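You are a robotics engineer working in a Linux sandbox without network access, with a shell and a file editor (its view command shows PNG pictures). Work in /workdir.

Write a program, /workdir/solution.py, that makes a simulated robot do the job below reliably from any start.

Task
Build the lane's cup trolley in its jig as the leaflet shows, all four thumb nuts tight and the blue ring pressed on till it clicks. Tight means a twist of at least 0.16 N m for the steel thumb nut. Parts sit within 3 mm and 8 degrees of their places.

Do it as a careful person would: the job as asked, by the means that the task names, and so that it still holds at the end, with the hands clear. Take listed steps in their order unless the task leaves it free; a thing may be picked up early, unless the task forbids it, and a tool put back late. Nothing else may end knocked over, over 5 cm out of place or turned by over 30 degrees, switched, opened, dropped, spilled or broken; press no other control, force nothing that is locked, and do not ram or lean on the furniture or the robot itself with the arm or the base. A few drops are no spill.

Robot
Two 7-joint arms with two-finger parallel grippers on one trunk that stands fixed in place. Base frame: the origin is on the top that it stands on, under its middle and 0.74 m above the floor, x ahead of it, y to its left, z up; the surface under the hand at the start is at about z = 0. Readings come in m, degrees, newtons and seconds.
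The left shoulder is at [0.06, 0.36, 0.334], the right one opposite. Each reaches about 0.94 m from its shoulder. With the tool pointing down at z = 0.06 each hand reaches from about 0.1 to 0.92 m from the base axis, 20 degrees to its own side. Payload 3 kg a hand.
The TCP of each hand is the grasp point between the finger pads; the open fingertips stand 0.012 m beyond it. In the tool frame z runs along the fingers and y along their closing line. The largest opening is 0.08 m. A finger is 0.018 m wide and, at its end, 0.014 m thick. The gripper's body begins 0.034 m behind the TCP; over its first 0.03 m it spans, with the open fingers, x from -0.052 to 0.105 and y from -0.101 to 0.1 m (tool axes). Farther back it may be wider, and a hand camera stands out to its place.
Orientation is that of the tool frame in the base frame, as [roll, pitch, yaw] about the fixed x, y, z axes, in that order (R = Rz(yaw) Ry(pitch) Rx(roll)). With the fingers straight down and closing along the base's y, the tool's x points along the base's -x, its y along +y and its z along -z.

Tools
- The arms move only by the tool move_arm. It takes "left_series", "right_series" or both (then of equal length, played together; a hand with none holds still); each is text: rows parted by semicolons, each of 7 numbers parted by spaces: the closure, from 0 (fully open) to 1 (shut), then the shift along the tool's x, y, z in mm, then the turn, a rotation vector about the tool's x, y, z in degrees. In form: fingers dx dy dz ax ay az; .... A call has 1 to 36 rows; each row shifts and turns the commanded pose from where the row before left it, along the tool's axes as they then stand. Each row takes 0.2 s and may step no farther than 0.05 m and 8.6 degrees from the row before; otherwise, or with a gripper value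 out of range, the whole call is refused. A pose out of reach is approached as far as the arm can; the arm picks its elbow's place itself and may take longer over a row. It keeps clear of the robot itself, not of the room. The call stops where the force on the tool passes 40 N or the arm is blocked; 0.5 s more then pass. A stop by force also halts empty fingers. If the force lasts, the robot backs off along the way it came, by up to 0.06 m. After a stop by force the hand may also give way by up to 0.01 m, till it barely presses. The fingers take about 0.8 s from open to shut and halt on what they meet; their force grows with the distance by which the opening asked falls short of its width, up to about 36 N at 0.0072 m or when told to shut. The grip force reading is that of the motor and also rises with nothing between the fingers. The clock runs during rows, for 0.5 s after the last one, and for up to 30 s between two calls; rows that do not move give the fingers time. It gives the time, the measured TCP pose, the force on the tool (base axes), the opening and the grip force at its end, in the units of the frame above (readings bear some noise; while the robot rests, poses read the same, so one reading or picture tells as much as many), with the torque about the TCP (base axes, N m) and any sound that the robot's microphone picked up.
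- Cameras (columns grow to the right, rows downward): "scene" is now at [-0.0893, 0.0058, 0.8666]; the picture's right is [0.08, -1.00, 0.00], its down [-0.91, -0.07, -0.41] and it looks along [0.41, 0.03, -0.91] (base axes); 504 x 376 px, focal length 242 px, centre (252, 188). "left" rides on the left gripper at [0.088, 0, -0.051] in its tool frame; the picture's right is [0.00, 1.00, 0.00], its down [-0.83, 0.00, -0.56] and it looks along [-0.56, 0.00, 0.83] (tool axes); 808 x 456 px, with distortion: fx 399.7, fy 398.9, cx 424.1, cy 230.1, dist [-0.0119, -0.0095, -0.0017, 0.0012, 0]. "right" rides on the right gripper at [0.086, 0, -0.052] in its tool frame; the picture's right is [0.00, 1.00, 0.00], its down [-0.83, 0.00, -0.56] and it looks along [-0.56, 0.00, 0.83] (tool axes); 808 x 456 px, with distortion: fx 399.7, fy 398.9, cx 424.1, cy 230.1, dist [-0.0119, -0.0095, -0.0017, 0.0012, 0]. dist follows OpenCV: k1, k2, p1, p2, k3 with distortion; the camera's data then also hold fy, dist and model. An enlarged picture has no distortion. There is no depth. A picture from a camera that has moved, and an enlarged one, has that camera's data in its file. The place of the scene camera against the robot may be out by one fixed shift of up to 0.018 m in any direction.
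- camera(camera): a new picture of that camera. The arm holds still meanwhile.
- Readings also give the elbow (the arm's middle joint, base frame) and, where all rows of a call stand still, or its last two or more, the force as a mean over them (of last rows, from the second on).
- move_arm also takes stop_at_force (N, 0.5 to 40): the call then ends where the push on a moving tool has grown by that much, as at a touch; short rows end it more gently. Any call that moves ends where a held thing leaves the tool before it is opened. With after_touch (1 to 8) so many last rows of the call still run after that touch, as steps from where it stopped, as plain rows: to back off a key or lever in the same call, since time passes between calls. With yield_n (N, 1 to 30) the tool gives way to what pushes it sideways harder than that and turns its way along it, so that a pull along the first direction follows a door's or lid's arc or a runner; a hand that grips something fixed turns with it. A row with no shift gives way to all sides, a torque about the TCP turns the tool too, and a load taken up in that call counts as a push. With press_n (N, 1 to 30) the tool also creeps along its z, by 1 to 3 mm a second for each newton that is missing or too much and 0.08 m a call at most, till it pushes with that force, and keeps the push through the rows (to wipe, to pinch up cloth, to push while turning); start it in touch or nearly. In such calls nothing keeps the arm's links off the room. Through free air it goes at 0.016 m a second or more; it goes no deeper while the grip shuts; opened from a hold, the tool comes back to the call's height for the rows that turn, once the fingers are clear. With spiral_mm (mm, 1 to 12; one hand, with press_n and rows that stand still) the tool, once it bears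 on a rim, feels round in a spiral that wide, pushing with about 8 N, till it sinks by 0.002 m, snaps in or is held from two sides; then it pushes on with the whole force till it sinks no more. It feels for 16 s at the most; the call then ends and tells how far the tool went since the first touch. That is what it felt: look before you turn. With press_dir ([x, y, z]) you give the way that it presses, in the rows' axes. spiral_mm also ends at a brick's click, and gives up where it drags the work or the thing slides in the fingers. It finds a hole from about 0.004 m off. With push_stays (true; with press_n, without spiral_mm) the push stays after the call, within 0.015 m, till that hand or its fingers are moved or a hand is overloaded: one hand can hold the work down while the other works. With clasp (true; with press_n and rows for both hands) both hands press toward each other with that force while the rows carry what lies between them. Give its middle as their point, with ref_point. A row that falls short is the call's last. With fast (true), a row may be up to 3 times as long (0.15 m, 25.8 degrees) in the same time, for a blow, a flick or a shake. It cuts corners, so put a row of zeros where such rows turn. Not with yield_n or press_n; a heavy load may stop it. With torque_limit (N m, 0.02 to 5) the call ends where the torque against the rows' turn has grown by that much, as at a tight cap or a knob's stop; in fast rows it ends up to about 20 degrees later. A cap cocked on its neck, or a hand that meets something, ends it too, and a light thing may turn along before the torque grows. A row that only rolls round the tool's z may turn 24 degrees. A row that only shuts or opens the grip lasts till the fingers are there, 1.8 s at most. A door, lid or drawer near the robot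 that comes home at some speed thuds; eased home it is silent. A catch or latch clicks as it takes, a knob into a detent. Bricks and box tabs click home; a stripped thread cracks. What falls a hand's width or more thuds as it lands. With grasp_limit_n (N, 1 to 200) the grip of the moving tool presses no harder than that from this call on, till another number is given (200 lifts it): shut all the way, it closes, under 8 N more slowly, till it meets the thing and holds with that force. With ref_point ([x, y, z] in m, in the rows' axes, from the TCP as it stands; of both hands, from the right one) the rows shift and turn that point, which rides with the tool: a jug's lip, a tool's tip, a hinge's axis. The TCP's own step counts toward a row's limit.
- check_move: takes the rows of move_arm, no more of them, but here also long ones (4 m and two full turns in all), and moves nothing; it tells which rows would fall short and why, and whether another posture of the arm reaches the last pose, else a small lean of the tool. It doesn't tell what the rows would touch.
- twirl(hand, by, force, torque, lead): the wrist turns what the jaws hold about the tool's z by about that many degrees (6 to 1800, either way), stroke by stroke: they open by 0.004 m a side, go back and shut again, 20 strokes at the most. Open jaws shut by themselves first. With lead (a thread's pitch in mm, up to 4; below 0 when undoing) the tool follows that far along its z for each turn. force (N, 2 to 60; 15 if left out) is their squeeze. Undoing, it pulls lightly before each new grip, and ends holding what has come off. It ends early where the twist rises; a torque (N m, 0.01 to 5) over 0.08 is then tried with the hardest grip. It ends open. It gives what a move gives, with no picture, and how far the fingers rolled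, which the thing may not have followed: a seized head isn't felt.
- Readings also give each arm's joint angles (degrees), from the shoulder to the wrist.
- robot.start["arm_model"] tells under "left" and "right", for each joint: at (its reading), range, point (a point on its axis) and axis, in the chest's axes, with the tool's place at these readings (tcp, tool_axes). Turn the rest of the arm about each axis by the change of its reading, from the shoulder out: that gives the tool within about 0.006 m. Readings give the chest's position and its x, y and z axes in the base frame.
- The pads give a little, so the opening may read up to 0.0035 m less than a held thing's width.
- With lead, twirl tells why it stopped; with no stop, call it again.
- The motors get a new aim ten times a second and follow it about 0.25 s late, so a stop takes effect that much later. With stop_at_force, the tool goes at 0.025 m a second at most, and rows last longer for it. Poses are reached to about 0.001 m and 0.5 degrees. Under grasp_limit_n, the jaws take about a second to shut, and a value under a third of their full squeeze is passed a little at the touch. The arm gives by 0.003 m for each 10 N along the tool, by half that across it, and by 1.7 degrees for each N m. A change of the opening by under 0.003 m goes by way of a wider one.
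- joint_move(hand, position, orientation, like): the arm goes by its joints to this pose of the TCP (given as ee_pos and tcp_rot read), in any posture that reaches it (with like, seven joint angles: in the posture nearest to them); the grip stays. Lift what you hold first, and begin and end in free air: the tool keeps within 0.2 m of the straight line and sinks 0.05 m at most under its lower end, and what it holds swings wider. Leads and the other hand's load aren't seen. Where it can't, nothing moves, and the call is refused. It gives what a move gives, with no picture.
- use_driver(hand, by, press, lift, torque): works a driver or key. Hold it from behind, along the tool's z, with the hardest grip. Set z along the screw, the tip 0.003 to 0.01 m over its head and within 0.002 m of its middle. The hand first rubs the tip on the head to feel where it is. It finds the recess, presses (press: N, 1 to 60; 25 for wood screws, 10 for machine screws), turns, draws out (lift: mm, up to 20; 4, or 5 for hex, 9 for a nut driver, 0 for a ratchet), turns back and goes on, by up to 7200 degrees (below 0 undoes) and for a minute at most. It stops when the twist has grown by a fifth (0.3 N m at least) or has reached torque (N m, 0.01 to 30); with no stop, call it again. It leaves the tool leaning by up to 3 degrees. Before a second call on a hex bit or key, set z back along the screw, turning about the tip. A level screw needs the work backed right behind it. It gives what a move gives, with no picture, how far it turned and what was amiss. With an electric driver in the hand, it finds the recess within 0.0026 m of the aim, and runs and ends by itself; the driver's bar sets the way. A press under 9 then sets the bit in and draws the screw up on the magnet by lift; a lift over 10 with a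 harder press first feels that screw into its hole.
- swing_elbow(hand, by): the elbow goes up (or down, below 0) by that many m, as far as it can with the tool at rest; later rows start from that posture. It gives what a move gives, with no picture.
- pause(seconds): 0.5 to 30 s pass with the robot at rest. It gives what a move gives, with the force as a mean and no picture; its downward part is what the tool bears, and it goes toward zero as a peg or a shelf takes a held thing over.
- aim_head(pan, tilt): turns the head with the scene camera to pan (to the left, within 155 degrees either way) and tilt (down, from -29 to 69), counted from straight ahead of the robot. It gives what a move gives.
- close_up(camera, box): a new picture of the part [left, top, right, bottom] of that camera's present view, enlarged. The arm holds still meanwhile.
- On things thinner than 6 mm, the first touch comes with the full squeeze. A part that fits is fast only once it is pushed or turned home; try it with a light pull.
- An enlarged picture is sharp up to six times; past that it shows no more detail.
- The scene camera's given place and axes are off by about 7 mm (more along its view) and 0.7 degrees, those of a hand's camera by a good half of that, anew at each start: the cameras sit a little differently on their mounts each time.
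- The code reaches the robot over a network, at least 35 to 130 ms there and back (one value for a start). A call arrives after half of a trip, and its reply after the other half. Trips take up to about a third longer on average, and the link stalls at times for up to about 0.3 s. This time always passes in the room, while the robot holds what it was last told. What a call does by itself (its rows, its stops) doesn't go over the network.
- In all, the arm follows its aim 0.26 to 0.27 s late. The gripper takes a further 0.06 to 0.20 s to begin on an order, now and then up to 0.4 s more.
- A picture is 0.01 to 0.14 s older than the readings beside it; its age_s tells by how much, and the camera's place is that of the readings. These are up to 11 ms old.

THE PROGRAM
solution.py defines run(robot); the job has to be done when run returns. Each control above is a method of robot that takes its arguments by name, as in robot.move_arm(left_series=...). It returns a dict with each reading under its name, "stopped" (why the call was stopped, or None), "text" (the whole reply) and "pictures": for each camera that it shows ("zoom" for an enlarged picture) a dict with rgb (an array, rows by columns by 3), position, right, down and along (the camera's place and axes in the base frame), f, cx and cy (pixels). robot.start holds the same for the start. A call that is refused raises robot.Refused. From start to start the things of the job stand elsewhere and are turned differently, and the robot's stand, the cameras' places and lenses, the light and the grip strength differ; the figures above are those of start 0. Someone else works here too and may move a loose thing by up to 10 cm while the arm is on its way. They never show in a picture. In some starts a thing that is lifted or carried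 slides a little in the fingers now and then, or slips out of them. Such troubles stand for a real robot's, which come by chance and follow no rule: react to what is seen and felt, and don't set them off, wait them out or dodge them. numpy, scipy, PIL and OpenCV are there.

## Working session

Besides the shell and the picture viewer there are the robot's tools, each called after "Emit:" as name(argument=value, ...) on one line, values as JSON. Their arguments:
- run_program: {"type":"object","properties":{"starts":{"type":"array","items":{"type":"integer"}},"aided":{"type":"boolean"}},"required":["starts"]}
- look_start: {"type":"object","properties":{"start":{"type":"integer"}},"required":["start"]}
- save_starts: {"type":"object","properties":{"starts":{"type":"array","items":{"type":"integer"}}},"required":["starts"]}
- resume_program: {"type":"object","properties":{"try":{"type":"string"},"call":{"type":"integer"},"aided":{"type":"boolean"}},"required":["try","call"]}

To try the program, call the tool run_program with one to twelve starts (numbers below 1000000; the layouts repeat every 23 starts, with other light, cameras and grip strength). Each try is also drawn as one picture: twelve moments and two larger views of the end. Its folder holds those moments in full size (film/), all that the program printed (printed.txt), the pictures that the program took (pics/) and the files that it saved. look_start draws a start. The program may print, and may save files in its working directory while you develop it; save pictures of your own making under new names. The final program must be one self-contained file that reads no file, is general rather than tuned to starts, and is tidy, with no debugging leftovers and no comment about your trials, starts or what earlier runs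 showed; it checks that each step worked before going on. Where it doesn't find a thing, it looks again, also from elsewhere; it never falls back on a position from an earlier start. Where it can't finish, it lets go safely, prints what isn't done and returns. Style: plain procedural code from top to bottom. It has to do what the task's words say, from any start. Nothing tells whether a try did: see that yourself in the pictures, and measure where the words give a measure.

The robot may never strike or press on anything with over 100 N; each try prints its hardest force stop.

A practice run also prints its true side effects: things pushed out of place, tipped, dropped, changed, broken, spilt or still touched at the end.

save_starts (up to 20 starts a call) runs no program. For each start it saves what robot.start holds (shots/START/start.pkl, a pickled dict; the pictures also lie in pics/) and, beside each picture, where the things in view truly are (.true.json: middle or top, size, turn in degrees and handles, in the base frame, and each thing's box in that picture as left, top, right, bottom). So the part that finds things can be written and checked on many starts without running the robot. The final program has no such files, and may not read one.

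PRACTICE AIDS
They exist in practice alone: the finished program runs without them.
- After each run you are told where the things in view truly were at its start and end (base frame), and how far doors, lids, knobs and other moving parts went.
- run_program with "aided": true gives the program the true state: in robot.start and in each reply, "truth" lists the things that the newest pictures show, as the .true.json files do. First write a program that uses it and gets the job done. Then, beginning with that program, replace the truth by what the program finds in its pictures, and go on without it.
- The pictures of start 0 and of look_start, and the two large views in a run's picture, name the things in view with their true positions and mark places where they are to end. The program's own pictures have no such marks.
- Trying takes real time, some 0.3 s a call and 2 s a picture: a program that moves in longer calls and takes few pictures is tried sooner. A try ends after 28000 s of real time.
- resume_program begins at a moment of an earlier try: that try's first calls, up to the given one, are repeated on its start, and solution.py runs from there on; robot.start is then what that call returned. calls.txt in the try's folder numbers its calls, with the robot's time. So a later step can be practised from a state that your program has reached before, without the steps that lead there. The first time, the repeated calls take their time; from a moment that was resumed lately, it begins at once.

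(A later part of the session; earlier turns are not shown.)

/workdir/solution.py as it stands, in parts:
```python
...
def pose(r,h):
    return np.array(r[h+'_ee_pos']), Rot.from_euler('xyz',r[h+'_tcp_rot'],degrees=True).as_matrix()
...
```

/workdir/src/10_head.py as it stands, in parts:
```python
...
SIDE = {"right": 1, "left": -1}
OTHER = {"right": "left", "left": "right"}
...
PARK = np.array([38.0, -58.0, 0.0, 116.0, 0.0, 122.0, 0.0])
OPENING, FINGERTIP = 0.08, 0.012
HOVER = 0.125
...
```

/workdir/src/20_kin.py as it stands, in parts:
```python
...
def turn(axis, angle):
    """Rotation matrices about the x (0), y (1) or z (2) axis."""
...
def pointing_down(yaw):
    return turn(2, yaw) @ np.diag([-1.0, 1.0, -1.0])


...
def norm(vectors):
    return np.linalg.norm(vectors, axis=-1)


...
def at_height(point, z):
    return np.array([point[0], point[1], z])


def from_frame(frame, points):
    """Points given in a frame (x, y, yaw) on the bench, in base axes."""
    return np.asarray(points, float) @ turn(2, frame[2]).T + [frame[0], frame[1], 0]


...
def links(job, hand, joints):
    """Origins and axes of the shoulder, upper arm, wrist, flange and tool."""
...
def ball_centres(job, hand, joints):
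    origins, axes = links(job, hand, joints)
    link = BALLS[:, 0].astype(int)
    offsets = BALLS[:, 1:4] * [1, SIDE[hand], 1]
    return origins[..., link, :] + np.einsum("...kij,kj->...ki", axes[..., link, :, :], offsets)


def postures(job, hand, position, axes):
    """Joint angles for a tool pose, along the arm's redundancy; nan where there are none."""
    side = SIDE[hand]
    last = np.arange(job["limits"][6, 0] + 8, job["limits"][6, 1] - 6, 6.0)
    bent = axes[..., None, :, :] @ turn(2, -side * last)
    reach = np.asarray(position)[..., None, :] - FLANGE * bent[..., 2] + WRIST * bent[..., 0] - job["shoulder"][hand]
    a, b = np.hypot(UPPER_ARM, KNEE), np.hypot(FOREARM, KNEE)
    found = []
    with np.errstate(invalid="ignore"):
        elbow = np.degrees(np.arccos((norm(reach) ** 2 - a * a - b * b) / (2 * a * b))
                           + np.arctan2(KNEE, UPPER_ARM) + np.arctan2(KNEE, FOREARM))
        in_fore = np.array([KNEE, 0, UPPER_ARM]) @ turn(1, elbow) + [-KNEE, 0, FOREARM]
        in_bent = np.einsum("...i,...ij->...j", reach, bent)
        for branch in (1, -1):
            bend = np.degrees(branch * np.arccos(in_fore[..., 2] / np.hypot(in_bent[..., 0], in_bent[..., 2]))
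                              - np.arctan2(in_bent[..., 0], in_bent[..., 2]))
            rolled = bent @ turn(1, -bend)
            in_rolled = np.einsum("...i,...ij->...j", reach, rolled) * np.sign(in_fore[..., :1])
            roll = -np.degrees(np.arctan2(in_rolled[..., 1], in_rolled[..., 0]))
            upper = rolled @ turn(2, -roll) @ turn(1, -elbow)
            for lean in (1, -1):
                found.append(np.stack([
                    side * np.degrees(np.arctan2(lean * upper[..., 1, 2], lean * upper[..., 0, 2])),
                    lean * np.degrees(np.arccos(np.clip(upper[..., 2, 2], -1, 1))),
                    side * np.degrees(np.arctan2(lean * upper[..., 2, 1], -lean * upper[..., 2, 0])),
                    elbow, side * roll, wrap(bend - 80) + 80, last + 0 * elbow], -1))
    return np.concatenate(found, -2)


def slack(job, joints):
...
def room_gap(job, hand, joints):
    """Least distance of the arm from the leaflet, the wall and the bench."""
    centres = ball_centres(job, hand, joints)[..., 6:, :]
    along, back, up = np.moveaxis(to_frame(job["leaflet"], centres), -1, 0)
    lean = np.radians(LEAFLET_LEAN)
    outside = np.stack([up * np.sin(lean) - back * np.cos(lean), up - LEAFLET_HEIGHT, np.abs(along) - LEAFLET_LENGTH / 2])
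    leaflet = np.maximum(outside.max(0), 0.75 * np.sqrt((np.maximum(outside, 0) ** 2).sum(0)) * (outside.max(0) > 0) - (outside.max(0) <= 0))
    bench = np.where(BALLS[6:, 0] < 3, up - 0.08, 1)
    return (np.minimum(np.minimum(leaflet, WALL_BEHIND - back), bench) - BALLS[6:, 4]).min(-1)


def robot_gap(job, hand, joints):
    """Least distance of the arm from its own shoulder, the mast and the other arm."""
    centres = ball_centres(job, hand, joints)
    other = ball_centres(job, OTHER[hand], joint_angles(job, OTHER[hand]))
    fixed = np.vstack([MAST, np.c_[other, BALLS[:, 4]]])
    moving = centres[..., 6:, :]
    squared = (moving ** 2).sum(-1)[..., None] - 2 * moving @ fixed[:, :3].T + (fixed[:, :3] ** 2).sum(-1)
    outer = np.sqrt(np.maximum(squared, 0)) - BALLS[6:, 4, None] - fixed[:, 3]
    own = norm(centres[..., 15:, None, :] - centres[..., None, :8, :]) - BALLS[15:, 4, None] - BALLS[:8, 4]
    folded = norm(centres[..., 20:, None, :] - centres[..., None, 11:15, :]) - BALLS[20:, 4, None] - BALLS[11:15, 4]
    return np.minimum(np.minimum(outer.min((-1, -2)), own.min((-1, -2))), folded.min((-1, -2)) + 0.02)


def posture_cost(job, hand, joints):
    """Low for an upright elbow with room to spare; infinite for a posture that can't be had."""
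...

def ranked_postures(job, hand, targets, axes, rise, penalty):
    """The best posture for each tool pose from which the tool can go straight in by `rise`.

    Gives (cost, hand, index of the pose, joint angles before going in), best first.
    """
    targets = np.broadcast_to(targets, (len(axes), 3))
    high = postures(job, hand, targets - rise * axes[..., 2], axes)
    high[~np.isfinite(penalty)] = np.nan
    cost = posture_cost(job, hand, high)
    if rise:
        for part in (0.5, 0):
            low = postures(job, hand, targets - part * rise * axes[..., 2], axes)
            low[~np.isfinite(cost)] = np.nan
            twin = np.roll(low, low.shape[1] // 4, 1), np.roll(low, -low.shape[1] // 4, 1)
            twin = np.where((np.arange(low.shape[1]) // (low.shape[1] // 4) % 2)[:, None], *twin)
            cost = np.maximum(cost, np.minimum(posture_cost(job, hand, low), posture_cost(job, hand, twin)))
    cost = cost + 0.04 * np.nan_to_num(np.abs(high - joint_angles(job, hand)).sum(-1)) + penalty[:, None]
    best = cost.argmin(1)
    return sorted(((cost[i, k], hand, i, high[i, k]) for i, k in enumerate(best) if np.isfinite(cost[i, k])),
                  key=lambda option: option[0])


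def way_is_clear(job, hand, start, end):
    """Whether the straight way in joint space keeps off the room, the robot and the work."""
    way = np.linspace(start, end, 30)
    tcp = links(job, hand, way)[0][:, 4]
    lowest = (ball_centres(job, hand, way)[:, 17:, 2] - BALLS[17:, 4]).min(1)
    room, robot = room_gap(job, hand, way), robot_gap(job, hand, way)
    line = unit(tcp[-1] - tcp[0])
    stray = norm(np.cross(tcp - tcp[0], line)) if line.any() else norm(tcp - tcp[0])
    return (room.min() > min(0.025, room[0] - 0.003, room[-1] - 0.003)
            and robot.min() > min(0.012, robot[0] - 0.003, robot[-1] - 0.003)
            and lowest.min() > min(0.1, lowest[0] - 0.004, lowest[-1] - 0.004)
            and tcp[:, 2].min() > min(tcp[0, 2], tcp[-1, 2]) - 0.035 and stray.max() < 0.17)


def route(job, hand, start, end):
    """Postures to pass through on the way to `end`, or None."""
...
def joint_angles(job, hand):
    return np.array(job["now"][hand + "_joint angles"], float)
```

```bash
cd /workdir && cat dev/base.py dev/exp.py dev/geo.py dev/sheet.py; cat /tmp/t4.py; ls shots/0 shots/0/pics; cat shots/0/pics/*scene*.true.json | head -60
```

```text
import numpy as np, cv2, json, pickle
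from scipy.spatial.transform import Rotation as Rot
def pose(r,h):
    return np.array(r[h+'_ee_pos']), Rot.from_euler('xyz',r[h+'_tcp_rot'],degrees=True).as_matrix()
def rows_to(p,R,p2,R2,g,step=0.045):
    rv=Rot.from_matrix(R.T@R2).as_rotvec(degrees=True)
    n=int(max(1,np.ceil(np.linalg.norm(p2-p)/step),np.ceil(np.linalg.norm(rv)/8)))
    out=[]
    for i in range(n):
        d=R.T@(p2-p)/n*1000
        out.append('%.3f %.3f %.3f %.3f %.3f %.3f %.3f'%(g,*d,*(rv/n)))
        R=R@Rot.from_rotvec(rv/n,degrees=True).as_matrix()
    return ';'.join(out)
def down(yaw): return Rot.from_euler('xyz',[180,0,180+yaw],degrees=True).as_matrix()
S={}
def go(robot,h,p2,yaw,g=0,step=0.045,**k):
    p,R=pose(S['r'],h)
    r=robot.move_arm(**{h+'_series':rows_to(p,R,np.array(p2,float),down(yaw) if np.isscalar(yaw) else yaw,g,step)},**k)
    S['r']=r
    print(h,np.round(p2,4),'->',r[h+'_ee_pos'],r[h+'_tcp_rot'],r[h+'_force'],r[h+'_grip_width'],r[h+'_joint angles'],r['stopped'])
    return r
def proj(pic,P):
    d=np.array(P)-pic['position']; z=d@pic['along']
    return np.array([pic['cx']+pic['f']*(d@pic['right'])/z, pic['cy']+pic['f']*(d@pic['down'])/z])
def zoom(robot,h,pic,P,w):
    c=proj(pic,P); H,W=pic['rgb'].shape[:2]; hh=w*H/W
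    x=np.clip(c[0]-w/2,0,W-w); y=np.clip(c[1]-hh/2,0,H-hh)
    return robot.close_up(camera=h,box=[int(x),int(y),int(x+w),int(y+hh)])['pictures']['zoom']
C=np.array([0.3677,0.1273,0]); JY=-135
LOG=open('log.txt','w')
def log(*a): print(*a,file=LOG,flush=True)
CMD={}
def jig(x,y,z): return C+Rot.from_euler('z',JY,degrees=True).apply([x,y,z])
def brief(r,h):
    S['r']=r
    extra=[l for l in r['text'].split('\n') if not l.startswith(('t:','left_','right_','chest','head','left joints','right joints'))]
    if 'now the measured' in r['text']: CMD[h]=pose(r,h)
    log(' t',r['t'],r[h+'_ee_pos'],r[h+'_tcp_rot'],'F',r[h+'_force'],'T',r[h+'_torque'],'w',r[h+'_grip_width'],r[h+'_grasp_force'],'q',[round(x) for x in r[h+'_joint angles']],extra or '')
def mv(robot,h,p2,yaw,g,step=0.045,**k):
    p,R=CMD.get(h) or pose(S['r'],h)
    CMD[h]=(np.array(p2,float),down(yaw))
    r=robot.move_arm(**{h+'_series':rows_to(p,R,np.array(p2,float),down(yaw),g,step)},**k); log('>',np.round(p2,4),yaw); brief(r,h); return r
def still(robot,h,g,n=1,**k):
    r=robot.move_arm(**{h+'_series':';'.join(['%.3f 0 0 0 0 0 0'%g]*n)},**k); brief(r,h); return r
def hand(robot,h): robot.close_up(camera=h,box=[224,230,624,456])
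def pickplace(robot,h,name,P,yaw,width,gz,Q,yaw2,ztouch,zend,press=10,spiral=4,pics=False,release=True):
    log('==',name)
    g=max(0,1-(width+0.016)/0.08)
    mv(robot,h,[P[0],P[1],0.11],yaw,g)
    mv(robot,h,[P[0],P[1],gz],yaw,g,0.02)
    still(robot,h,1)
    mv(robot,h,[P[0],P[1],0.11],yaw,1,0.02)
    mv(robot,h,[Q[0],Q[1],0.11],yaw2,1)
    mv(robot,h,[Q[0],Q[1],ztouch+gz+0.004],yaw2,1,0.02)
    if pics: hand(robot,h)
    log('touch at',round(ztouch+gz,4),'end at',round(zend+gz,4))
    still(robot,h,1,10,press_n=press,spiral_mm=spiral)
    if pics: hand(robot,h)
    if not release: return
    g=1-(width+0.006)/0.08
    still(robot,h,max(0,g))
    p=pose(S['r'],h)[0]
    mv(robot,h,[p[0],p[1],0.11],yaw2,max(0,g),0.02)
def best(h,p,R,q0):
    Q=ik(h,np.array(p),R,np.arange(-205,116,5.)).reshape(-1,7)
    m=np.minimum(Q-LIM[:,0],LIM[:,1]-Q); ok=np.nan_to_num(m,nan=-1).min(1)>2
    Q=Q[ok]; m=m[ok]
    if not len(Q): return None
    c=np.abs(swivel(h,Q))+np.abs(Q-q0).sum(1)*0.05+(np.maximum(0,12-m)**2).sum(1)
    return Q[c.argmin()]
def jm(robot,h,p,yaw):
    R=down(yaw) if np.isscalar(yaw) else yaw
    q=best(h,p,R,S['r'][h+'_joint angles'])
    log('>>',h,np.round(p,4),None if q is None else (q.round().tolist(),swivel(h,q).round()))
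    r=robot.joint_move(hand=h,position=list(p),orientation=Rot.from_matrix(R).as_euler('xyz',degrees=True).tolist(),like=q.tolist()); CMD[h]=(np.array(p),R); brief(r,h)
import numpy as np, cv2, pickle
from scipy.spatial.transform import Rotation as Rot
from scipy.optimize import least_squares
from scipy.ndimage import map_coordinates, gaussian_filter
def camof(pic,fix=None):
    R=np.array([pic['right'],pic['down'],pic['along']]).T
    u,s,vt=np.linalg.svd(R); R=u@vt
    p=np.array(pic['position'])
    if fix is not None:
        p=p+R@fix[:3]; R=R@Rot.from_rotvec(fix[3:6]).as_matrix()
    return p,R
def project(pic,P,fix=None):
    p,R=camof(pic,fix)
    c=(np.asarray(P)-p)@R
    x,y=c[...,0]/c[...,2],c[...,1]/c[...,2]
    if 'dist' in pic:
        k1,k2,p1,p2,k3=pic['dist']; r=x*x+y*y; g=1+k1*r+k2*r*r+k3*r**3
        x,y=x*g+2*p1*x*y+p2*(r+2*x*x), y*g+p1*(r+2*y*y)+2*p2*x*y
    return np.stack([pic['cx']+pic['f']*x,pic['cy']+pic.get('fy',pic['f'])*y],-1)
def rectify(pic,c,yaw,z,hw,hh,res,fix=None):
    u=np.arange(-hw,hw+1e-9,res); v=np.arange(hh,-hh-1e-9,-res)
    U,V=np.meshgrid(u,v); cs,sn=np.cos(yaw),np.sin(yaw)
    P=np.stack([c[0]+cs*U-sn*V,c[1]+sn*U+cs*V,np.full_like(U,z)],-1)
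    m=project(pic,P,fix).astype(np.float32)
    return cv2.remap(pic['rgb'],m[...,0],m[...,1],cv2.INTER_CUBIC)
def edges(pic,uv,n,w,sign=None,img=None):
    t=np.arange(-w,w+0.01,0.5)
    q=uv[:,None]+t[None,:,None]*n[:,None]
    H,W=pic['rgb'].shape[:2]
    ok=(q[...,0].min(1)>1)&(q[...,0].max(1)<W-2)&(q[...,1].min(1)>1)&(q[...,1].max(1)<H-2)
    if img is None: img=gaussian_filter(pic['rgb'].astype(float).mean(2),0.8)
    v=map_coordinates(img,[q[...,1],q[...,0]],order=1)
    g=np.gradient(v,axis=1)*2
    g=np.abs(g) if sign is None else g*sign
    k=np.clip(g.argmax(1),1,len(t)-2); i=np.arange(len(k))
    a,b,c=g[i,k-1],g[i,k],g[i,k+1]
    off=np.clip(0.5*(a-c)/np.minimum(a-2*b+c,-1e-6),-1,1)
    return uv+(t[k]+off*0.5)[:,None]*n, b*ok
import cv2,numpy as np,sys
def sheet(files,cols,out,scale=1.0):
    a=[cv2.imread(f) if isinstance(f,str) else f for f in files]
    H=max(x.shape[0] for x in a); W=max(x.shape[1] for x in a)
    a=[cv2.copyMakeBorder(x,0,H-x.shape[0],0,W-x.shape[1],0) for x in a]
    while len(a)%cols: a.append(np.zeros_like(a[0]))
    im=np.vstack([np.hstack(a[i:i+cols]) for i in range(0,len(a),cols)])
    if scale!=1: im=cv2.resize(im,None,fx=scale,fy=scale,interpolation=cv2.INTER_AREA)
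    cv2.imwrite(out,im)
if __name__=='__main__':
    sheet(sys.argv[4:],int(sys.argv[2]),sys.argv[1],float(sys.argv[3]))
import pickle,json,glob,time
exec(open('src/10_head.py').read()+open('src/20_kin.py').read())
np.set_printoptions(suppress=True,precision=3,linewidth=200)
st=pickle.load(open('shots/0/start.pkl','rb'))
job=dict(shoulder={h:np.array(st['chest position'])+st['arm_model'][h]['point'][0] for h in SIDE},limits=np.array(st['arm_model']['left']['range']),now={})
def setq(l,r): job['now']={'left_joint angles':l,'right_joint angles':r}
job['leaflet']=(*from_frame((0.3677,.1273,-135),[0,.19,0])[:2],-135)
print(links(job,'right',PARK)[0])
# compare with the robot's verdicts
setq([-47, -31, -3, 147, -2, 65, -4],[34, -54, 2, 148, 1, 85, 5])
for h,q,v in [('left',[-25,-13,44,170,-155,-22,-15],'no'),('left',[-90, 13, 93, 158, 149, -26, -148],'ok'),('left',[-89, 11, 90, 158, 154, -25, 25],'ok'),('left',[18, 14, 78, 153, 148, -27, -145],'ok'),('left',[-9, 12, 113, 164, 152, -24, 41],'ok'),('left',[-9, 12, 113, 164, 152, -23, -50],'ok'),('left',[87,12,2,140,-1,28,0],'no'),('left',[76, 16, 4, 134, -2, 31, -9],'ok'),
 ('right',[70,48,0,78,0,54,0],'no'),('right',[71,60,5,57,-5,64,5],'no'),('right',[74,33,4,104,-4,43,10],'no'),('right',[94,16,-3,133,2,31,0],'no'),('right',[83, 19, 5, 128, -3, 33, 1],'ok'),('right',[80,9,7,144,-3,27,0],'no'),('right',[76,26,3,116,-2,38,10],'no')]:
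    print(h,q,v,robot_gap(job,h,np.array(q,float)).round(3))
setq(PARK,PARK)
yaws=np.arange(0,360,15.)
seen=set()
for f in sorted(glob.glob('shots/*/pics/000_scene.true.json')):
    T=json.load(open(f))['things']; mir=any(t['name']=='leaflet' and t['yaw']>-90 for t in T)
    for t in T:
        if t['name'] in('leaflet','trolley chassis'): continue
        p=np.array(t['centre']); p[2]=0.015
        if mir: p[1]*=-1
        rl=np.hypot(p[0]-.06,p[1]-.36)
        if 0.33<rl<0.7 and p[0]>0.16 and (p[0]-p[1])*.7071<0.31: continue
        t0=time.time()
        o={h:ranked_postures(job,h,p,pointing_down(yaws),0.11,np.zeros(24)) for h in SIDE}
        c=min(v[0][0] if v else 999 for v in o.values())
        if c>22: print(f.split('/')[1],t['name'][-5:],p[:2],' | '.join(f"{h[0]} n{len(v)} "+(f"c{v[0][0]:.0f} {v[0][3].round()}" if v else '') for h,v in o.items()))
print(time.time()-t0)
shots/0:
pics
start.pkl

shots/0/pics:
000_left.json
000_left.png
000_left.true.json
000_right.json
000_right.png
000_right.true.json
000_scene.json
000_scene.png
000_scene.true.json
{"time_s": 0.0, "things": [{"name": "brass bush", "centre": [0.585, 0.338, 0.013], "size": [0.019, 0.019, 0.026], "yaw": -147.0, "tilt": 0, "foot_top_z": [0.0, 0.026]}, {"name": "guide wheel", "centre": [0.514, 0.218, 0.007], "size": [0.032, 0.032, 0.014], "yaw": 15.0, "tilt": 0, "foot_top_z": [0.0, 0.014], "box": [210, 130, 218, 138]}, {"name": "guide wheel", "centre": [0.286, 0.39, 0.007], "size": [0.032, 0.032, 0.014], "yaw": -33.0, "tilt": 0, "foot_top_z": [0.0, 0.014], "box": [156, 176, 165, 185]}, {"name": "brass bush", "centre": [0.595, 0.255, 0.013], "size": [0.019, 0.019, 0.026], "yaw": -30.0, "tilt": 0, "foot_top_z": [0.0, 0.026]}, {"name": "guide wheel", "centre": [0.389, 0.324, 0.007], "size": [0.032, 0.032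, 0.014], "yaw": -100.0, "tilt": 0, "foot_top_z": [0.0, 0.014], "box": [179, 154, 187, 162]}, {"name": "guide wheel", "centre": [0.555, 0.398, 0.007], "size": [0.032, 0.032, 0.014], "yaw": -110.0, "tilt": 0, "foot_top_z": [0.0, 0.014], "box": [170, 120, 178, 127]}, {"name": "belt clamp", "centre": [0.489, 0.301, 0.008], "size": [0.052, 0.016, 0.016], "yaw": 120.0, "tilt": 0, "foot_top_z": [0.0, 0.016], "box": [186, 133, 200, 142]}, {"name": "sensor tag", "centre": [0.509, 0.127, 0.01], "size": [0.014, 0.014, 0.02], "yaw": -87.0, "tilt": 0, "foot_top_z": [0.0, 0.02]}, {"name": "trolley deck", "centre": [0.303, -0.076, 0.018], "size": [0.15, 0.08, 0.015], "yaw": -115.0, "tilt": 0, "foot_top_z": [0.01, 0.025], "box": [260, 168, 305, 203]}, {"name": "steel thumb nut", "centre": [0.075, 0.105, 0.007], "size": [0.023, 0.022, 0.014], "yaw": -80.0, "tilt": 0, "foot_top_z": [0.0, 0.014], "box": [224, 238, 231, 245]}, {"name": "steel thumb nut", "centre": [0.196, 0.062, 0.007], "size": [0.023, 0.022, 0.014], "yaw": 2.0, "tilt": 0, "foot_top_z": [0.0, 0.014], "box": [240, 206, 246, 212]}, {"name": "steel thumb nut", "centre": [0.262, 0.033, 0.007], "size": [0.023, 0.022, 0.014], "yaw": -58.0, "tilt": 0, "foot_top_z": [0.0, 0.014], "box": [250, 190, 256, 196]}, {"name": "cup ring", "centre": [0.198, 0.277, 0.011], "size": [0.062, 0.06, 0.022], "yaw": 103.0, "tilt": 0, "foot_top_z": [0.0, 0.022], "box": [176, 195, 194, 213]}, {"name": "leaflet", "centre": [0.572, -0.077, 0.133], "size": [0.42, 0.193, 0.265], "yaw": -135.0, "tilt": 0, "foot_top_z": [0.0, 0.265], "box": [236, 55, 353, 175]}, {"name": "trolley chassis", "centre": [0.368, 0.127, 0.034], "size": [0.15, 0.08, 0.051], "yaw": -135.0, "tilt": 0, "foot_top_z": [0.008, 0.059], "box": [211, 146, 251, 185]}]}
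```

```bash
cd /workdir && ls start0 start0/pics pics runs runs/006_start0 | head -80; python3 /tmp/t4.py | tail -30
```

```text
pics:

runs:
003_start0
004_start0
005_start0
006_start0
007_start0
008_start0
009_start0
010_start0

runs/006_start0:
calls.txt
film
film.png
pics
printed.txt
solution.py

start0:
pics

start0/pics:
000_left.json
000_left.png
000_right.json
000_right.png
000_scene.json
000_scene.png
14  ring [ 0.067 -0.112] r n6 c76 [ -20.  -10.  101.  153. -157.  -27.  105.] | l n9 c64 [   6.   56.   81.  137.  -71.   60. -105.]
15 b nut [ 0.108 -0.025] r n0  | l n0 
15 b nut [ 0.45  -0.011] r n3 c42 [ 41.  16.   0. 133.  -0.  32.  87.] | l n3 c40 [ 48.  17.  -4. 130.   2.  33.  -3.]
16 wheel [0.332 0.394] r n0  | l n24 c64 [  53.   14.  -69.  149. -153.  -29.   -9.]
16  ring [0.14  0.053] r n9 c38 [ -1.  13.  75. 151. -28.  28. -81.] | l n9 c36 [ 50. -14.  30. 171.  18.  22. -57.]
17 b nut [0.498 0.053] r n5 c27 [ 46.  26.  -3. 116.   2.  38.  87.] | l n5 c24 [ 32.  17.   3. 131.  -1.  32.  -9.]
17  ring [ 0.103 -0.137] r n23 c62 [ -8.  12.  96. 158. 152. -26.  39.] | l n23 c37 [ 14.  36.  68. 134. -51.  44.  15.]
18 b nut [0.464 0.002] r n3 c43 [ 42.  18.   0. 129.  -0.  33.  87.] | l n3 c40 [ 40.  18.   1. 130.  -1.  33.  -3.]
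18  ring [0.11  0.069] r n7 c58 [  5.  18.  73. 149. -35.  31. -87.] | l n7 c81 [129. -27. -64. 171. -51.  32.   9.]
19  ring [0.073 0.185] r n14 c48 [ 57.  22.  31. 128. -19.  35.  -3.] | l n14 c100 [  32.  -11.   45.  166. -159.  -23.   -3.]
20  ring [0.105 0.062] r n2 c68 [  8.  12.  72. 151. -25.  28. -93.] | l n2 c73 [ 39. -21.  55. 171.  41.  27. -51.]
21 wheel [0.582 0.14 ] r n5 c27 [47. 45. -4. 83.  3. 52. 87.] | l n5 c22 [ 20.  21.   3. 124.  -2.  35. -21.]
22 wheel [0.323 0.41 ] r n0  | l n24 c63 [  52.   13.  -71.  150. -154.  -28.    3.]
22  ring [ 0.065 -0.128] r n7 c120 [  6.   8.  89. 156. 160. -25. -21.] | l n14 c68 [  9.  58.  80. 134. -71.  62.  15.]
25 clamp [0.715 0.198] r n0  | l n12 c23 [ 17.  36.  -4.  98.   3.  46. -93.]
25  ring [ 0.086 -0.125] r n14 c85 [  3.  12.  90. 156. 153. -26. -33.] | l n15 c49 [  8.  47.  76. 135. -63.  53. -81.]
3 wheel [0.47 0.01] r n3 c41 [ 42.  19.  -0. 127.   0.  34.  87.] | l n3 c38 [ 36.  18.   4. 130.  -2.  33.  -3.]
3 r tag [0.647 0.177] r n6 c57 [43. 64. -1. 48.  1. 68. 87.] | l n7 c46 [ 16.  28.   1. 113.  -1.  39. -57.]
3  ring [ 0.139 -0.007] r n7 c55 [ 96.  -6. -20. 163.  -5.  22. -69.] | l n7 c53 [ 55.  -4.  24. 161.   4.  23. -75.]
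4  bush [0.491 0.046] r n5 c28 [ 46.  24.  -3. 118.   2.  37.  87.] | l n5 c24 [ 36.  17.  -0. 131.   0.  32.  -9.]
4  ring [0.15  0.042] r n12 c35 [ -5.  10.  78. 153. -22.  26. -87.] | l n12 c31 [ 53. -11.  24. 169.  12.  22. -69.]
6 wheel [0.477 0.031] r n5 c28 [ 46.  22.  -3. 123.   2.  35.  87.] | l n5 c26 [ 44.  17.  -6. 131.   3.  32.  -9.]
7 r tag [0.525 0.066] r n3 c41 [ 43.  30.  -1. 109.   1.  41.  87.] | l n3 c38 [ 38.  19.  -6. 127.   3.  34. -15.]
7  ring [ 0.108 -0.079] r n7 c84 [ -41.  -16.  112.  147. -149.  -30.   75.] | l n7 c56 [  7.  21.  72. 146. -38.  33. -99.]
8 b nut [0.445 0.002] r n5 c26 [ 47.  16.  -3. 132.   2.  32.  87.] | l n5 c22 [ 46.  16.  -3. 132.   1.  32.  -3.]
8 b nut [0.049 0.164] r n21 c74 [ 16.  60.  78. 127. -71.  63.  15.] | l n23 c81 [  20.  -12.   63.  163. -153.  -25.   -3.]
9 clamp [0.319 0.387] r n23 c24 [ 65.  63.  12.  51. -12.  67.  15.] | l n24 c62 [  62.   13.  -76.  152. -152.  -28.   -9.]
9 b nut [0.493 0.037] r n5 c37 [ 44.  24.  -1. 119.   1.  37.  87.] | l n5 c34 [ 39.  18.  -2. 129.   1.  33.  -9.]
9 b nut [ 0.148 -0.054] r n10 c32 [ 57. -13.  20. 171.  12.  22. -69.] | l n10 c28 [ -1.  14.  75. 151. -29.  29. -81.]
0.2565004825592041
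```

View /workdir/start0/pics/000_scene.png

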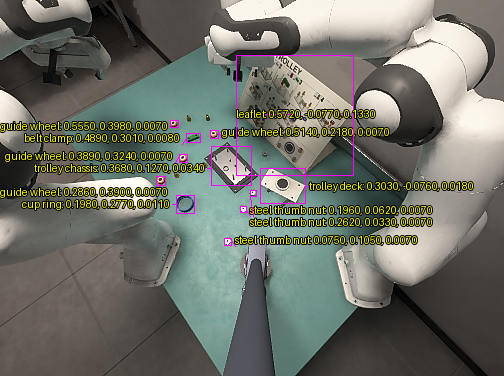

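```bash
cd /workdir && sed -n '/^def run/,$p' runs/006_start0/solution.py; head -c 1500 runs/006_start0/calls.txt; echo; sed -n '/^def run/,$p' runs/010_start0/solution.py | head -30; python3 - <<'E'
import pickle,glob,numpy as np
for s in [0,1,3,4,5,6,7,8]:
    st=pickle.load(open(f'shots/{s}/start.pkl','rb'))
    print(s,st['left_ee_pos'],st['right_ee_pos'],st['right_tcp_rot'],st['head pan, tilt'],st['chest position'])
print(st.keys())
E
```

```text
def run(robot):
    S['r']=robot.start
    mv(robot,'right',[0.57,0.09,0.43],0,0)
    mv(robot,'right',[0.30,-0.25,0.43],0,0)
    h='left'
    mv(robot,h,[0.48,0.3,0.2],-60,0)
    pickplace(robot,h,'clamp',[0.489,0.301],-60,0.016,0.0185,jig(0,.01,0),-135,0.028,0.016)
    pickplace(robot,h,'tag',[0.509,0.127],-135-45,0.014,0.020,jig(0,-.025,0),-45,0.022,0.016)
    pickplace(robot,h,'bush',[0.585,0.338],-45,0.012,0.022,jig(-.0563,.0294,0),-45,0.059,0.016)
    pickplace(robot,h,'bush',[0.595,0.255],-45,0.012,0.022,jig(.0563,.0294,0),-45,0.059,0.016)
    pickplace(robot,h,'wheel',[0.514,0.218],-45,0.032,0.015,jig(-.0563,.0294,0),-135,0.042,0.021)
    robot.camera(camera='left')
1 1.4 s move_arm
2 4.1 s move_arm
3 6.5 s move_arm
4 7.6 s move_arm
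5 9.2 s move_arm
6 10.4 s move_arm
7 12.1 s move_arm
8 14.7 s move_arm
9 15.9 s move_arm
10 15.9 s close_up
11 19.7 s move_arm
12 19.8 s close_up
13 20.8 s move_arm
14 22.1 s move_arm
15 23.9 s move_arm
16 25.4 s move_arm
17 26.4 s move_arm
18 28.0 s move_arm
19 32.0 s move_arm
20 33.3 s move_arm
21 33.4 s close_up
22 40.0 s move_arm
23 40.0 s close_up
24 41.2 s move_arm
25 42.6 s move_arm
26 44.7 s move_arm
27 46.3 s move_arm
28 47.4 s move_arm
29 49.0 s move_arm
30 50.8 s move_arm
31 51.7 s move_arm
32 51.8 s close_up
33 64.1 s move_arm
34 64.1 s close_up
35 65.4 s move_arm
36 66.8 s move_arm
37 68.4 s move_arm
38 69.9 s move_arm
39 70.9 s move_arm
40 72.5 s move_arm
41 74.4 s move_arm
42 75.4 s move_arm
43 75.4 s close_up
44 87.2 s move_arm
45 87.3 s close_up
46 88.5 s move_arm
47 89.8 s move_arm
48 91.8 s move_arm
49 93.4 s move_arm
50 94.4 s move_arm
51 96.0 s move_arm
52 98.9 s move_arm
53 100.1 s move_arm
54 100.1 s close_up
55 109.0 s move_arm
56 109.0 s close_up
57 110.0 s move_arm
58 111.4 s move_arm
59 111.4 s camera

def run(robot):
    S['r']=robot.start
    mv(robot,'right',[0.57,0.09,0.43],0,0)
    jm(robot,'right',[0.28,-0.20,0.43],30)
    h='left'
    jm(robot,h,[0.40,0.22,0.32],down(-150)@rot(1,-45))
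    robot.camera(camera='left')
    jm(robot,h,[0.40,0.10,0.25],down(-110)@rot(1,-70))
    pic=robot.camera(camera='left')['pictures']['left']
    zoom(robot,'left',pic,[0.28,-0.2,0.46],400)
    jm(robot,'right',[0.28,-0.20,0.43],110)
    zoom(robot,'left',pic,[0.28,-0.2,0.46],400)
    jm(robot,'right',[0.28,-0.20,0.43],30)
    stud=jig(.0563,-.0294,0)
    jm(robot,h,[0.3,0.15,0.12],-135)
    # stud at tool (x,y); the TCP stands in front of the jig
    for x,y in [(-0.036,0),(-0.044,0),(-0.044,0.06),(-0.044,-0.06),(0.044,0),(0.06,0),(0.08,0),(0.097,0),(0.088,0.025),(0.088,-0.025),(0.044,-0.05),(0.06,0.025)]:
        yaw=-45 if x<0 else -225
        R=down(yaw); p=stud-R@[x,y,0]
        if y>0.01 and x<0 or y<-0.01 and x>0: p=jig(-.0563,-.0294,0)-R@[x,y,0]
        if np.abs(Rot.from_matrix(pose(S['r'],h)[1].T@R).magnitude())>0.3: jm(robot,h,[p[0],p[1],0.12],yaw)
        mv(robot,h,[p[0],p[1],0.06],yaw,0.8)
        log('probe',x,y)
        mv(robot,h,[p[0],p[1],0.0205 if abs(x)<0.04 else 0.014],yaw,0.8,0.005,stop_at_force=3)
        mv(robot,h,[p[0],p[1],0.06],yaw,0.8)
0 [0.444, 0.5264, 0.3531] [0.5728, 0.092, 0.2777] [180.0, 0.0, -180.0] [4.7, 65.5] [0.0, -0.0, 0.3338]
1 [0.6121, 0.0937, 0.3379] [0.3843, -0.3734, 0.3225] [-180.0, 0.0, -180.0] [-9.6, 63.1] [0.0001, 0.0001, 0.334]
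3 [0.4962, 0.4813, 0.3532] [0.518, 0.054, 0.3433] [-180.0, 0.0, 180.0] [20.4, 63.4] [-0.0001, 0.0, 0.3338]
4 [0.4963, 0.361, 0.2501] [0.4849, 0.0115, 0.2957] [-180.0, 0.0, 180.0] [27.7, 61.9] [-0.0, 0.0001, 0.3341]
5 [0.5161, -0.0089, 0.3279] [0.5235, -0.45, 0.3162] [180.0, 0.0, -180.0] [-14.5, 63.9] [-0.0001, 0.0001, 0.334]
6 [0.3747, 0.4311, 0.2838] [0.6028, 0.038, 0.348] [-180.0, 0.0, 180.0] [14.0, 62.7] [0.0, 0.0002, 0.3338]
7 [0.4881, 0.4887, 0.3268] [0.6135, -0.063, 0.3184] [180.0, 0.0, -180.0] [5.3, 64.5] [0.0001, 0.0001, 0.334]
8 [0.5256, 0.4499, 0.2662] [0.4785, -0.0813, 0.3524] [180.0, 0.0, 180.0] [18.4, 64.1] [0.0001, -0.0001, 0.3339]
dict_keys(['stopped', 'text', 't', 'left_ee_pos', 'left_tcp_rot', 'left_force', 'left_torque', 'left_grip_width', 'left_grasp_force', 'left_joint angles', 'left_elbow', 'right_ee_pos', 'right_tcp_rot', 'right_force', 'right_torque', 'right_grip_width', 'right_grasp_force', 'right_joint angles', 'right_elbow', 'chest position', 'chest axes', 'head pan, tilt', 'pictures', 'arm_model'])
```

```bash
cd /workdir && python3 - <<'E'
import re
s=open('src/20_kin.py').read()
s=s.replace('''    """Joint angles for a tool pose, along the arm's redundancy; nan where there are none."""''','''    """Joint angles for tool poses, by wrist branch, shoulder lean and last joint; nan where there are none."""''')
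s=s.replace('''    return np.concatenate(found, -2)

''','''    return np.stack(found, 1).reshape(len(axes), 2, 2, len(last), 7)

''')
a=s.index('def ranked_postures'); b=s.index('def way_is_clear')
s=s[:a]+'''def ranked_postures(job, hand, targets, axes, rise, penalty):
    """The best posture for each tool pose from which the tool can go straight in by `rise`.

    Gives (cost, hand, index of the pose, joint angles before going in), best first.
    """
    allowed = np.flatnonzero(np.isfinite(penalty))
    targets, axes = np.broadcast_to(targets, (len(axes), 3))[allowed], axes[allowed]
    if not len(allowed):
        return []
    high = postures(job, hand, targets - rise * axes[..., 2], axes)
    cost = posture_cost(job, hand, high)
    for share in (0.5, 0) if rise else ():
        low = postures(job, hand, targets - share * rise * axes[..., 2], axes)
        crossed = np.abs(low[:, :, ::-1] - high).sum(-1) < np.abs(low - high).sum(-1)
        low = np.where(crossed[..., None], low[:, :, ::-1], low)
        low[~np.isfinite(cost)] = np.nan
        cost = np.maximum(cost, posture_cost(job, hand, low))
    cost = cost + 0.04 * np.nan_to_num(np.abs(high - joint_angles(job, hand)).sum(-1))
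    cost, high = cost.reshape(len(allowed), -1), high.reshape(len(allowed), -1, 7)
    options = [(cost[i, k] + penalty[allowed[i]], hand, allowed[i], high[i, k]) for i, k in enumerate(cost.argmin(1))]
    return sorted((option for option in options if np.isfinite(option[0])), key=lambda option: option[0])


'''+s[b:]
s=s.replace('''    other = ball_centres(job, OTHER[hand], joint_angles(job, OTHER[hand]))
''','''    other = ball_centres(job, OTHER[hand], PARK)
''').replace("the mast and the other arm.","the mast and the parked other arm.")
s=s.replace('''    leaflet = np.maximum(outside.max(0), 0.75 * np.sqrt((np.maximum(outside, 0) ** 2).sum(0)) * (outside.max(0) > 0) - (outside.max(0) <= 0))
''','''    leaflet = np.maximum(outside.max(0), 0.8 * np.sqrt((np.maximum(outside, 0) ** 2).sum(0)))
''')
open('src/20_kin.py','w').write(s)
s=open('src/10_head.py').read()
s+='''
# The parts: width where they are gripped, radius and height, and the TCP's height over their foot.
PARTS = {
    "clamp": dict(width=0.016, radius=0.0095, height=0.016, grip=0.0185),
    "tag": dict(width=0.014, radius=0.007, height=0.02, grip=0.02),
    "bush": dict(width=0.012, radius=0.0095, height=0.026, grip=0.022),
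    "wheel": dict(width=0.032, radius=0.016, height=0.014, grip=0.015),
    "deck": dict(width=0.05, radius=0.025, height=0.015, grip=0.0185),
    "nut": dict(width=0.022, radius=0.0115, height=0.014, grip=0.0145),
    "ring": dict(width=0.06, radius=0.031, height=0.022, grip=0.019),
}
PLATE, CHASSIS = np.array([0.101, 0.0605]), np.array([0.075, 0.04])
PLATE_TOP, CHASSIS_TOP, STUD_TOP, DECK_THICKNESS = 0.008, 0.016, 0.059, 0.005
STUDS = [(-0.0563, 0.0294), (0.0563, 0.0294), (-0.0563, -0.0294), (0.0563, -0.0294)]

# The leaflet's steps: part, its place in the jig, and its foot's height at the first touch and when seated.
STEPS = ([("clamp", (0, 0.01), 0.028, 0.016), ("tag", (0, -0.025), 0.022, 0.016)]
         + [("bush", stud, STUD_TOP, 0.016) for stud in STUDS]
         + [("wheel", stud, 0.042, 0.021) for stud in STUDS]
         + [("deck", (0, 0), STUD_TOP, 0.042)]
         + [("nut", stud, STUD_TOP, 0.053) for stud in STUDS]
         + [("ring", (0, 0), 0.057, 0.047)])
'''
open('src/10_head.py','w').write(s)
E
cat > src/30_move.py <<'E'
# ---------------------------------------------------------------- moving

def tool_pose(job, hand):
    now = job["now"]
    return np.array(now[hand + "_ee_pos"]), Rotation.from_euler("xyz", now[hand + "_tcp_rot"], degrees=True).as_matrix()


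def note(job, hand, reply):
    """Keeps the readings, and the pose from which the hand's next rows will count."""
    job["now"] = reply
    if reply["stopped"] or "commanded pose is now the measured one" in reply["text"]:
        job["aim"][hand] = tool_pose(job, hand)
    return reply


def series(job, hand, position, axes, step):
    """Rows that take the commanded pose straight to another."""
    start, present = job["aim"][hand]
    rotation = Rotation.from_matrix(present.T @ axes).as_rotvec(degrees=True)
    count = int(max(1, np.ceil(norm(position - start) / step), np.ceil(norm(rotation) / 7)))
    rows = []
    for _ in range(count):
        shift = present.T @ (position - start) / count * 1000
        rows.append(" ".join(f"{value:.3f}" for value in (job["closure"][hand], *shift, *rotation / count)))
        present = present @ Rotation.from_rotvec(rotation / count, degrees=True).as_matrix()
    return ";".join(rows)


def slide(robot, job, hand, position, axes=None, step=0.02, **options):
    """A short straight move of the tool."""
    axes = job["aim"][hand][1] if axes is None else axes
    rows = series(job, hand, position, axes, step)
    job["aim"][hand] = position, axes
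    return note(job, hand, robot.move_arm(**{hand + "_series": rows}, **options))


def stay(robot, job, hand, count=1, **options):
    rows = ";".join([f"{job['closure'][hand]:.3f} 0 0 0 0 0 0"] * count)
    return note(job, hand, robot.move_arm(**{hand + "_series": rows}, **options))


def set_fingers(robot, job, hand, width, **options):
    job["closure"][hand] = float(np.clip(1 - width / OPENING, 0, 1))
    return stay(robot, job, hand, **options)[hand + "_grip_width"]


def back_out(robot, job, hand, height=HOVER):
    """Draws the tool back along its own axis up to a height."""
    position, axes = job["aim"][hand]
    if position[2] < height - 0.002:
        slide(robot, job, hand, position + axes[:, 2] * (height - position[2]) / axes[2, 2])


def travel(robot, job, hand, joints):
    """Takes the arm through free air to a posture; tells whether it got there."""
    stops = route(job, hand, joint_angles(job, hand), joints)
    for stop in stops or ():
        origins, axes = links(job, hand, stop)
        orientation = Rotation.from_matrix(axes[4]).as_euler("xyz", degrees=True)
        try:
            reply = robot.joint_move(hand=hand, position=origins[4].tolist(), orientation=orientation.tolist(),
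                                     like=stop.tolist())
        except robot.Refused:
            return False
        job["aim"][hand] = origins[4], axes[4]
        if note(job, hand, reply)["stopped"]:
            return False
    return stops is not None


def park(robot, job, hand):
    """Folds the arm up out of the other's way and out of the scene camera's view."""
    if norm(tool_pose(job, hand)[0] - links(job, hand, PARK)[0][4]) < 0.03:
        return
    back_out(robot, job, hand)
    for _ in range(3):
        if travel(robot, job, hand, PARK):
            return
        slide(robot, job, hand, job["aim"][hand][0] + [0, 0, 0.05])
    raise RuntimeError(f"the {hand} arm can't be folded away")


def reach(robot, job, hands, targets, axes, rise, penalty, limit=np.inf):
    """Brings a hand to `rise` before the handiest of the tool poses; gives the hand and the pose's index."""
    options = [(cost + 25 * (hand != job["free hand"]) * (len(hands) > 1), hand, index, joints)
               for hand in hands for cost, _, index, joints in ranked_postures(job, hand, targets, axes, rise, penalty)]
    targets = np.broadcast_to(targets, (len(axes), 3))
    for cost, hand, index, joints in sorted(options, key=lambda option: option[0])[:12]:
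        if cost > limit:
            break
        park(robot, job, OTHER[hand])
        if travel(robot, job, hand, joints):
            rows = series(job, hand, targets[index], axes[index], 0.02)
            if not rise or "every row is in reach" in robot.check_move(**{hand + "_series": rows})["text"]:
                return hand, index
    return None, None


# ---------------------------------------------------------------- room for the fingers

def grid(xs, ys):
    return np.stack(np.meshgrid(xs, ys, [0.0], indexing="ij"), -1).reshape(-1, 3)


def posts_of(kind, foot, axes):
    """A part as upright posts: x, y, top, radius."""
    part = PARTS[kind]
    tops = grid([-0.018, -0.006, 0.006, 0.018] if kind == "clamp" else [0], [0]) + [0, 0, part["height"]]
    radii = [part["radius"]] * len(tops)
    if kind == "deck":
        sheet = grid(np.linspace(-0.067, 0.067, 12), np.linspace(-0.032, 0.032, 6)) + [0, 0, DECK_THICKNESS]
        tops, radii = np.vstack([tops, sheet]), radii + [0.009] * len(sheet)
    return np.c_[foot + tops @ axes.T, radii]


def obstacles(job, hand, without=None):
    """Posts for the jig, what is built in it and the loose things."""
    jig = job["jig"].get(hand, job["jig"]["scene"])
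    plate = grid(np.linspace(-0.093, 0.093, 16), np.linspace(-0.0525, 0.0525, 9)) + [0, 0, 0.014]
    studs = [(*stud, STUD_TOP) for stud in STUDS]
    posts = [np.c_[from_frame(jig, plate), [0.009] * len(plate)], np.c_[from_frame(jig, studs), [0.004] * 4]]
    posts += [posts_of(kind, from_frame(jig, (*place, seat)), turn(2, jig[2])) for kind, place, _, seat in job["built"]]
    posts += [posts_of(thing["kind"], thing["foot"], thing["axes"]) for thing in job["things"] if thing is not without]
    return np.vstack(posts)


def hand_gap(posts, targets, axes, width):
    """Least distance of the gripper from the posts on its way in to each tool pose."""
    x, y, z = np.einsum("npi,nij->jnp", posts[:, :3] - np.broadcast_to(targets, (len(axes), 3))[:, None], axes)
    half, gaps = width / 2, []
    for x_from, x_to, y_from, y_to, front in [(-0.0095, 0.0095, half, half + 0.015, FINGERTIP),
                                              (-0.011, 0.011, half, half + 0.027, -0.01),
                                              (-0.034, 0.034, 0, 0.102, -0.034),
                                              (-0.053, 0, 0, 0.06, -0.052),
                                              (0, 0.106, 0, 0.05, -0.034)]:
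        beside = np.hypot(np.maximum(0, np.maximum(x_from - x, x - x_to)),
                          np.maximum(0, np.maximum(y_from - np.abs(y), np.abs(y) - y_to))) - posts[:, 3]
        gaps.append(np.maximum(beside, 2 * (z - front)).min(1))
    return np.min(gaps, 0)


def crowding(posts, targets, axes, width):
    """A cost for each tool pose that grows as the gripper comes near other things."""
    gap = hand_gap(posts, targets, axes, width)
    return np.where(gap > -0.004, 1e5 * np.maximum(0, 0.012 - gap) ** 2 + 3e4 * np.maximum(0, 0.002 - gap), np.inf)


E
cat > dev/aided1.py <<'E'
import pickle
LOG=open('log.txt','w')
def log(*a): print(*[np.round(x,4).tolist() if isinstance(x,np.ndarray) else x for x in a],file=LOG,flush=True)
_note=note
def note(job,h,r):
    extra=[l for l in r['text'].split('\n') if not l.startswith(('t:','left_','right_','chest','head','left joints','right joints'))]
    log('  t',r['t'],h[0],r[h+'_ee_pos'],r[h+'_tcp_rot'],'F',r[h+'_force'],'T',r[h+'_torque'],'w',r[h+'_grip_width'],r[h+'_grasp_force'],'q',[round(x) for x in r[h+'_joint angles']],extra or '')
    return _note(job,h,r)
NAMES={'belt clamp':'clamp','sensor tag':'tag','brass bush':'bush','guide wheel':'wheel','trolley deck':'deck','steel thumb nut':'nut','cup ring':'ring'}
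SAVED=[]
def snap(robot,job,cam,box,tag):
    r=robot.close_up(camera=cam,box=box)
    SAVED.append(dict(tag=tag,cam=cam,box=box,pic=r['pictures']['zoom'],truth=r.get('truth'),now={k:v for k,v in job['now'].items() if k not in('pictures','truth')}))
    return r
def save():
    for s in SAVED:
        if isinstance(s['pic']['rgb'],np.ndarray) and s['pic']['rgb'].ndim==3: s['pic']=dict(s['pic'],rgb=cv2.imencode('.png',s['pic']['rgb'])[1])
    pickle.dump(SAVED,open('saved.pkl','wb'))
def things_of(r):
    T=r['truth']; T=T['things'] if isinstance(T,dict) else T
    return T
def new_job(robot):
    st=robot.start
    job=dict(now=st,built=[],things=[],jig={},closure={h:0.0 for h in SIDE})
    job['shoulder']={'right':np.array([.06,-.36,.334]),'left':np.array([.06,.36,.334])}
    job['limits']=np.array(ARM_RANGE)
    job['aim']={h:tool_pose(job,h) for h in SIDE}
    return job
def set_jig(job,frame):
    job['jig']['scene']=frame
    job['leaflet']=(*from_frame(frame,[0,.19,0])[:2],frame[2])
    job['free hand']='left' if job['leaflet'][1]<0 else 'right'
YAWS=np.arange(0,360,15.)
def grasps(thing):
    k=thing['kind']
    yaws=np.array([0,180.]) if k=='clamp' else YAWS
    axes=thing['axes']@pointing_down(yaws)
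    return thing['foot']+thing['axes'][:,2]*PARTS[k]['grip'],axes
def pick(robot,job,thing):
    k=thing['kind']; P=PARTS[k]; w=min(0.078,P['width']+0.016)
    tg,axes=grasps(thing)
    pen=crowding(obstacles(job,'left',thing),tg,axes,w)
    rise=HOVER-P['grip']
    h,i=reach(robot,job,['left','right'],tg,axes,rise,pen)
    log('== pick',k,h,i,pen[i],tg)
    set_fingers(robot,job,h,w)
    snap(robot,job,h,[0,0,808,456],'hover '+k)
    slide(robot,job,h,tg)
    set_fingers(robot,job,h,0)
    back_out(robot,job,h)
    job['things']=[t for t in job['things'] if t is not thing]
    return h,thing['axes'].T@axes[i]
def place(robot,job,h,rel,step,force=10):
    k,pl,touch,seat=step; P=PARTS[k]; jig=job['jig']['scene']
    axes=turn(2,jig[2]+np.array([0,180.]))@rel if k in('clamp','deck') else pointing_down(YAWS)
    tg=from_frame(jig,(*pl,seat+P['grip']))
    pen=crowding(obstacles(job,h),tg,axes,P['width']+0.008)
    _,i=reach(robot,job,[h],tg,axes,HOVER-tg[2],pen)
    log('== place',k,i,pen[i],tg)
    snap(robot,job,h,[0,0,808,456],'over '+k)
    slide(robot,job,h,at_height(tg,(STUD_TOP if k=='wheel' else touch)+P['grip']+0.004))
    snap(robot,job,h,[224,230,624,456],'before '+k)
    stay(robot,job,h,10,press_n=force,spiral_mm=4)
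    job['built'].append(step)
def release(robot,job,h,k):
    set_fingers(robot,job,h,PARTS[k]['width']+0.008)
    back_out(robot,job,h)
    snap(robot,job,h,[0,0,808,456],'after '+k)
def survey_aided(robot,job):
    T=things_of(robot.start)
    c=[t for t in T if t['name']=='trolley chassis']
    L=[t for t in T if t['name']=='leaflet']
    yaw=L[0]['yaw']
    set_jig(job,(0.3677,0.1273 if yaw<-90 else -0.1273,yaw))
    for h in SIDE:
        p=job['aim'][h][0]
        slide(robot,job,h,at_height(p,max(p[2],0.37)),step=0.04)
    for h in SIDE: park(robot,job,h)
    job['now']=robot.aim_head(pan=8 if yaw<-90 else -8,tilt=60)
    r=snap(robot,job,'scene',[0,0,504,376],'scene')
    for t in things_of(r):
        if t['name'] in NAMES:
            job['things'].append(dict(kind=NAMES[t['name']],foot=at_height(t['centre'],t['foot_top_z'][0]),axes=turn(2,t['yaw'])))
    log([t['kind'] for t in job['things']])
E
python3 - <<'E'
import pickle
st=pickle.load(open('/workdir/shots/0/start.pkl','rb'))
print(st['arm_model']['left']['range'],st['arm_model']['right']['range'],st['arm_model']['left']['point'][0],st['arm_model']['right']['point'][0])
open('/workdir/dev/aided1.py','a').write('ARM_RANGE=%r\n'%(st['arm_model']['left']['range'],))
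E
cat > dev/run_a.py <<'E'
def run(robot):
    job=new_job(robot)
    try:
        survey_aided(robot,job)
        for step in STEPS[:11]:
            k=step[0]
            th=[t for t in job['things'] if t['kind']==k][0]
            h,rel=pick(robot,job,th)
            place(robot,job,h,rel,step)
            release(robot,job,h,k)
    finally:
        save()
E
cat src/10_head.py src/20_kin.py src/30_move.py dev/aided1.py dev/run_a.py > solution.py; python3 -c "import solution"
```

```text
[[-164.0, 164.0], [-99.0, 99.0], [-164.0, 164.0], [6.0, 174.0], [-164.0, 164.0], [-33.0, 179.0], [-209.0, 119.0]] [[-164.0, 164.0], [-99.0, 99.0], [-164.0, 164.0], [6.0, 174.0], [-164.0, 164.0], [-33.0, 179.0], [-209.0, 119.0]] [0.06, 0.36, 0.0] [0.06, -0.36, 0.0]
```

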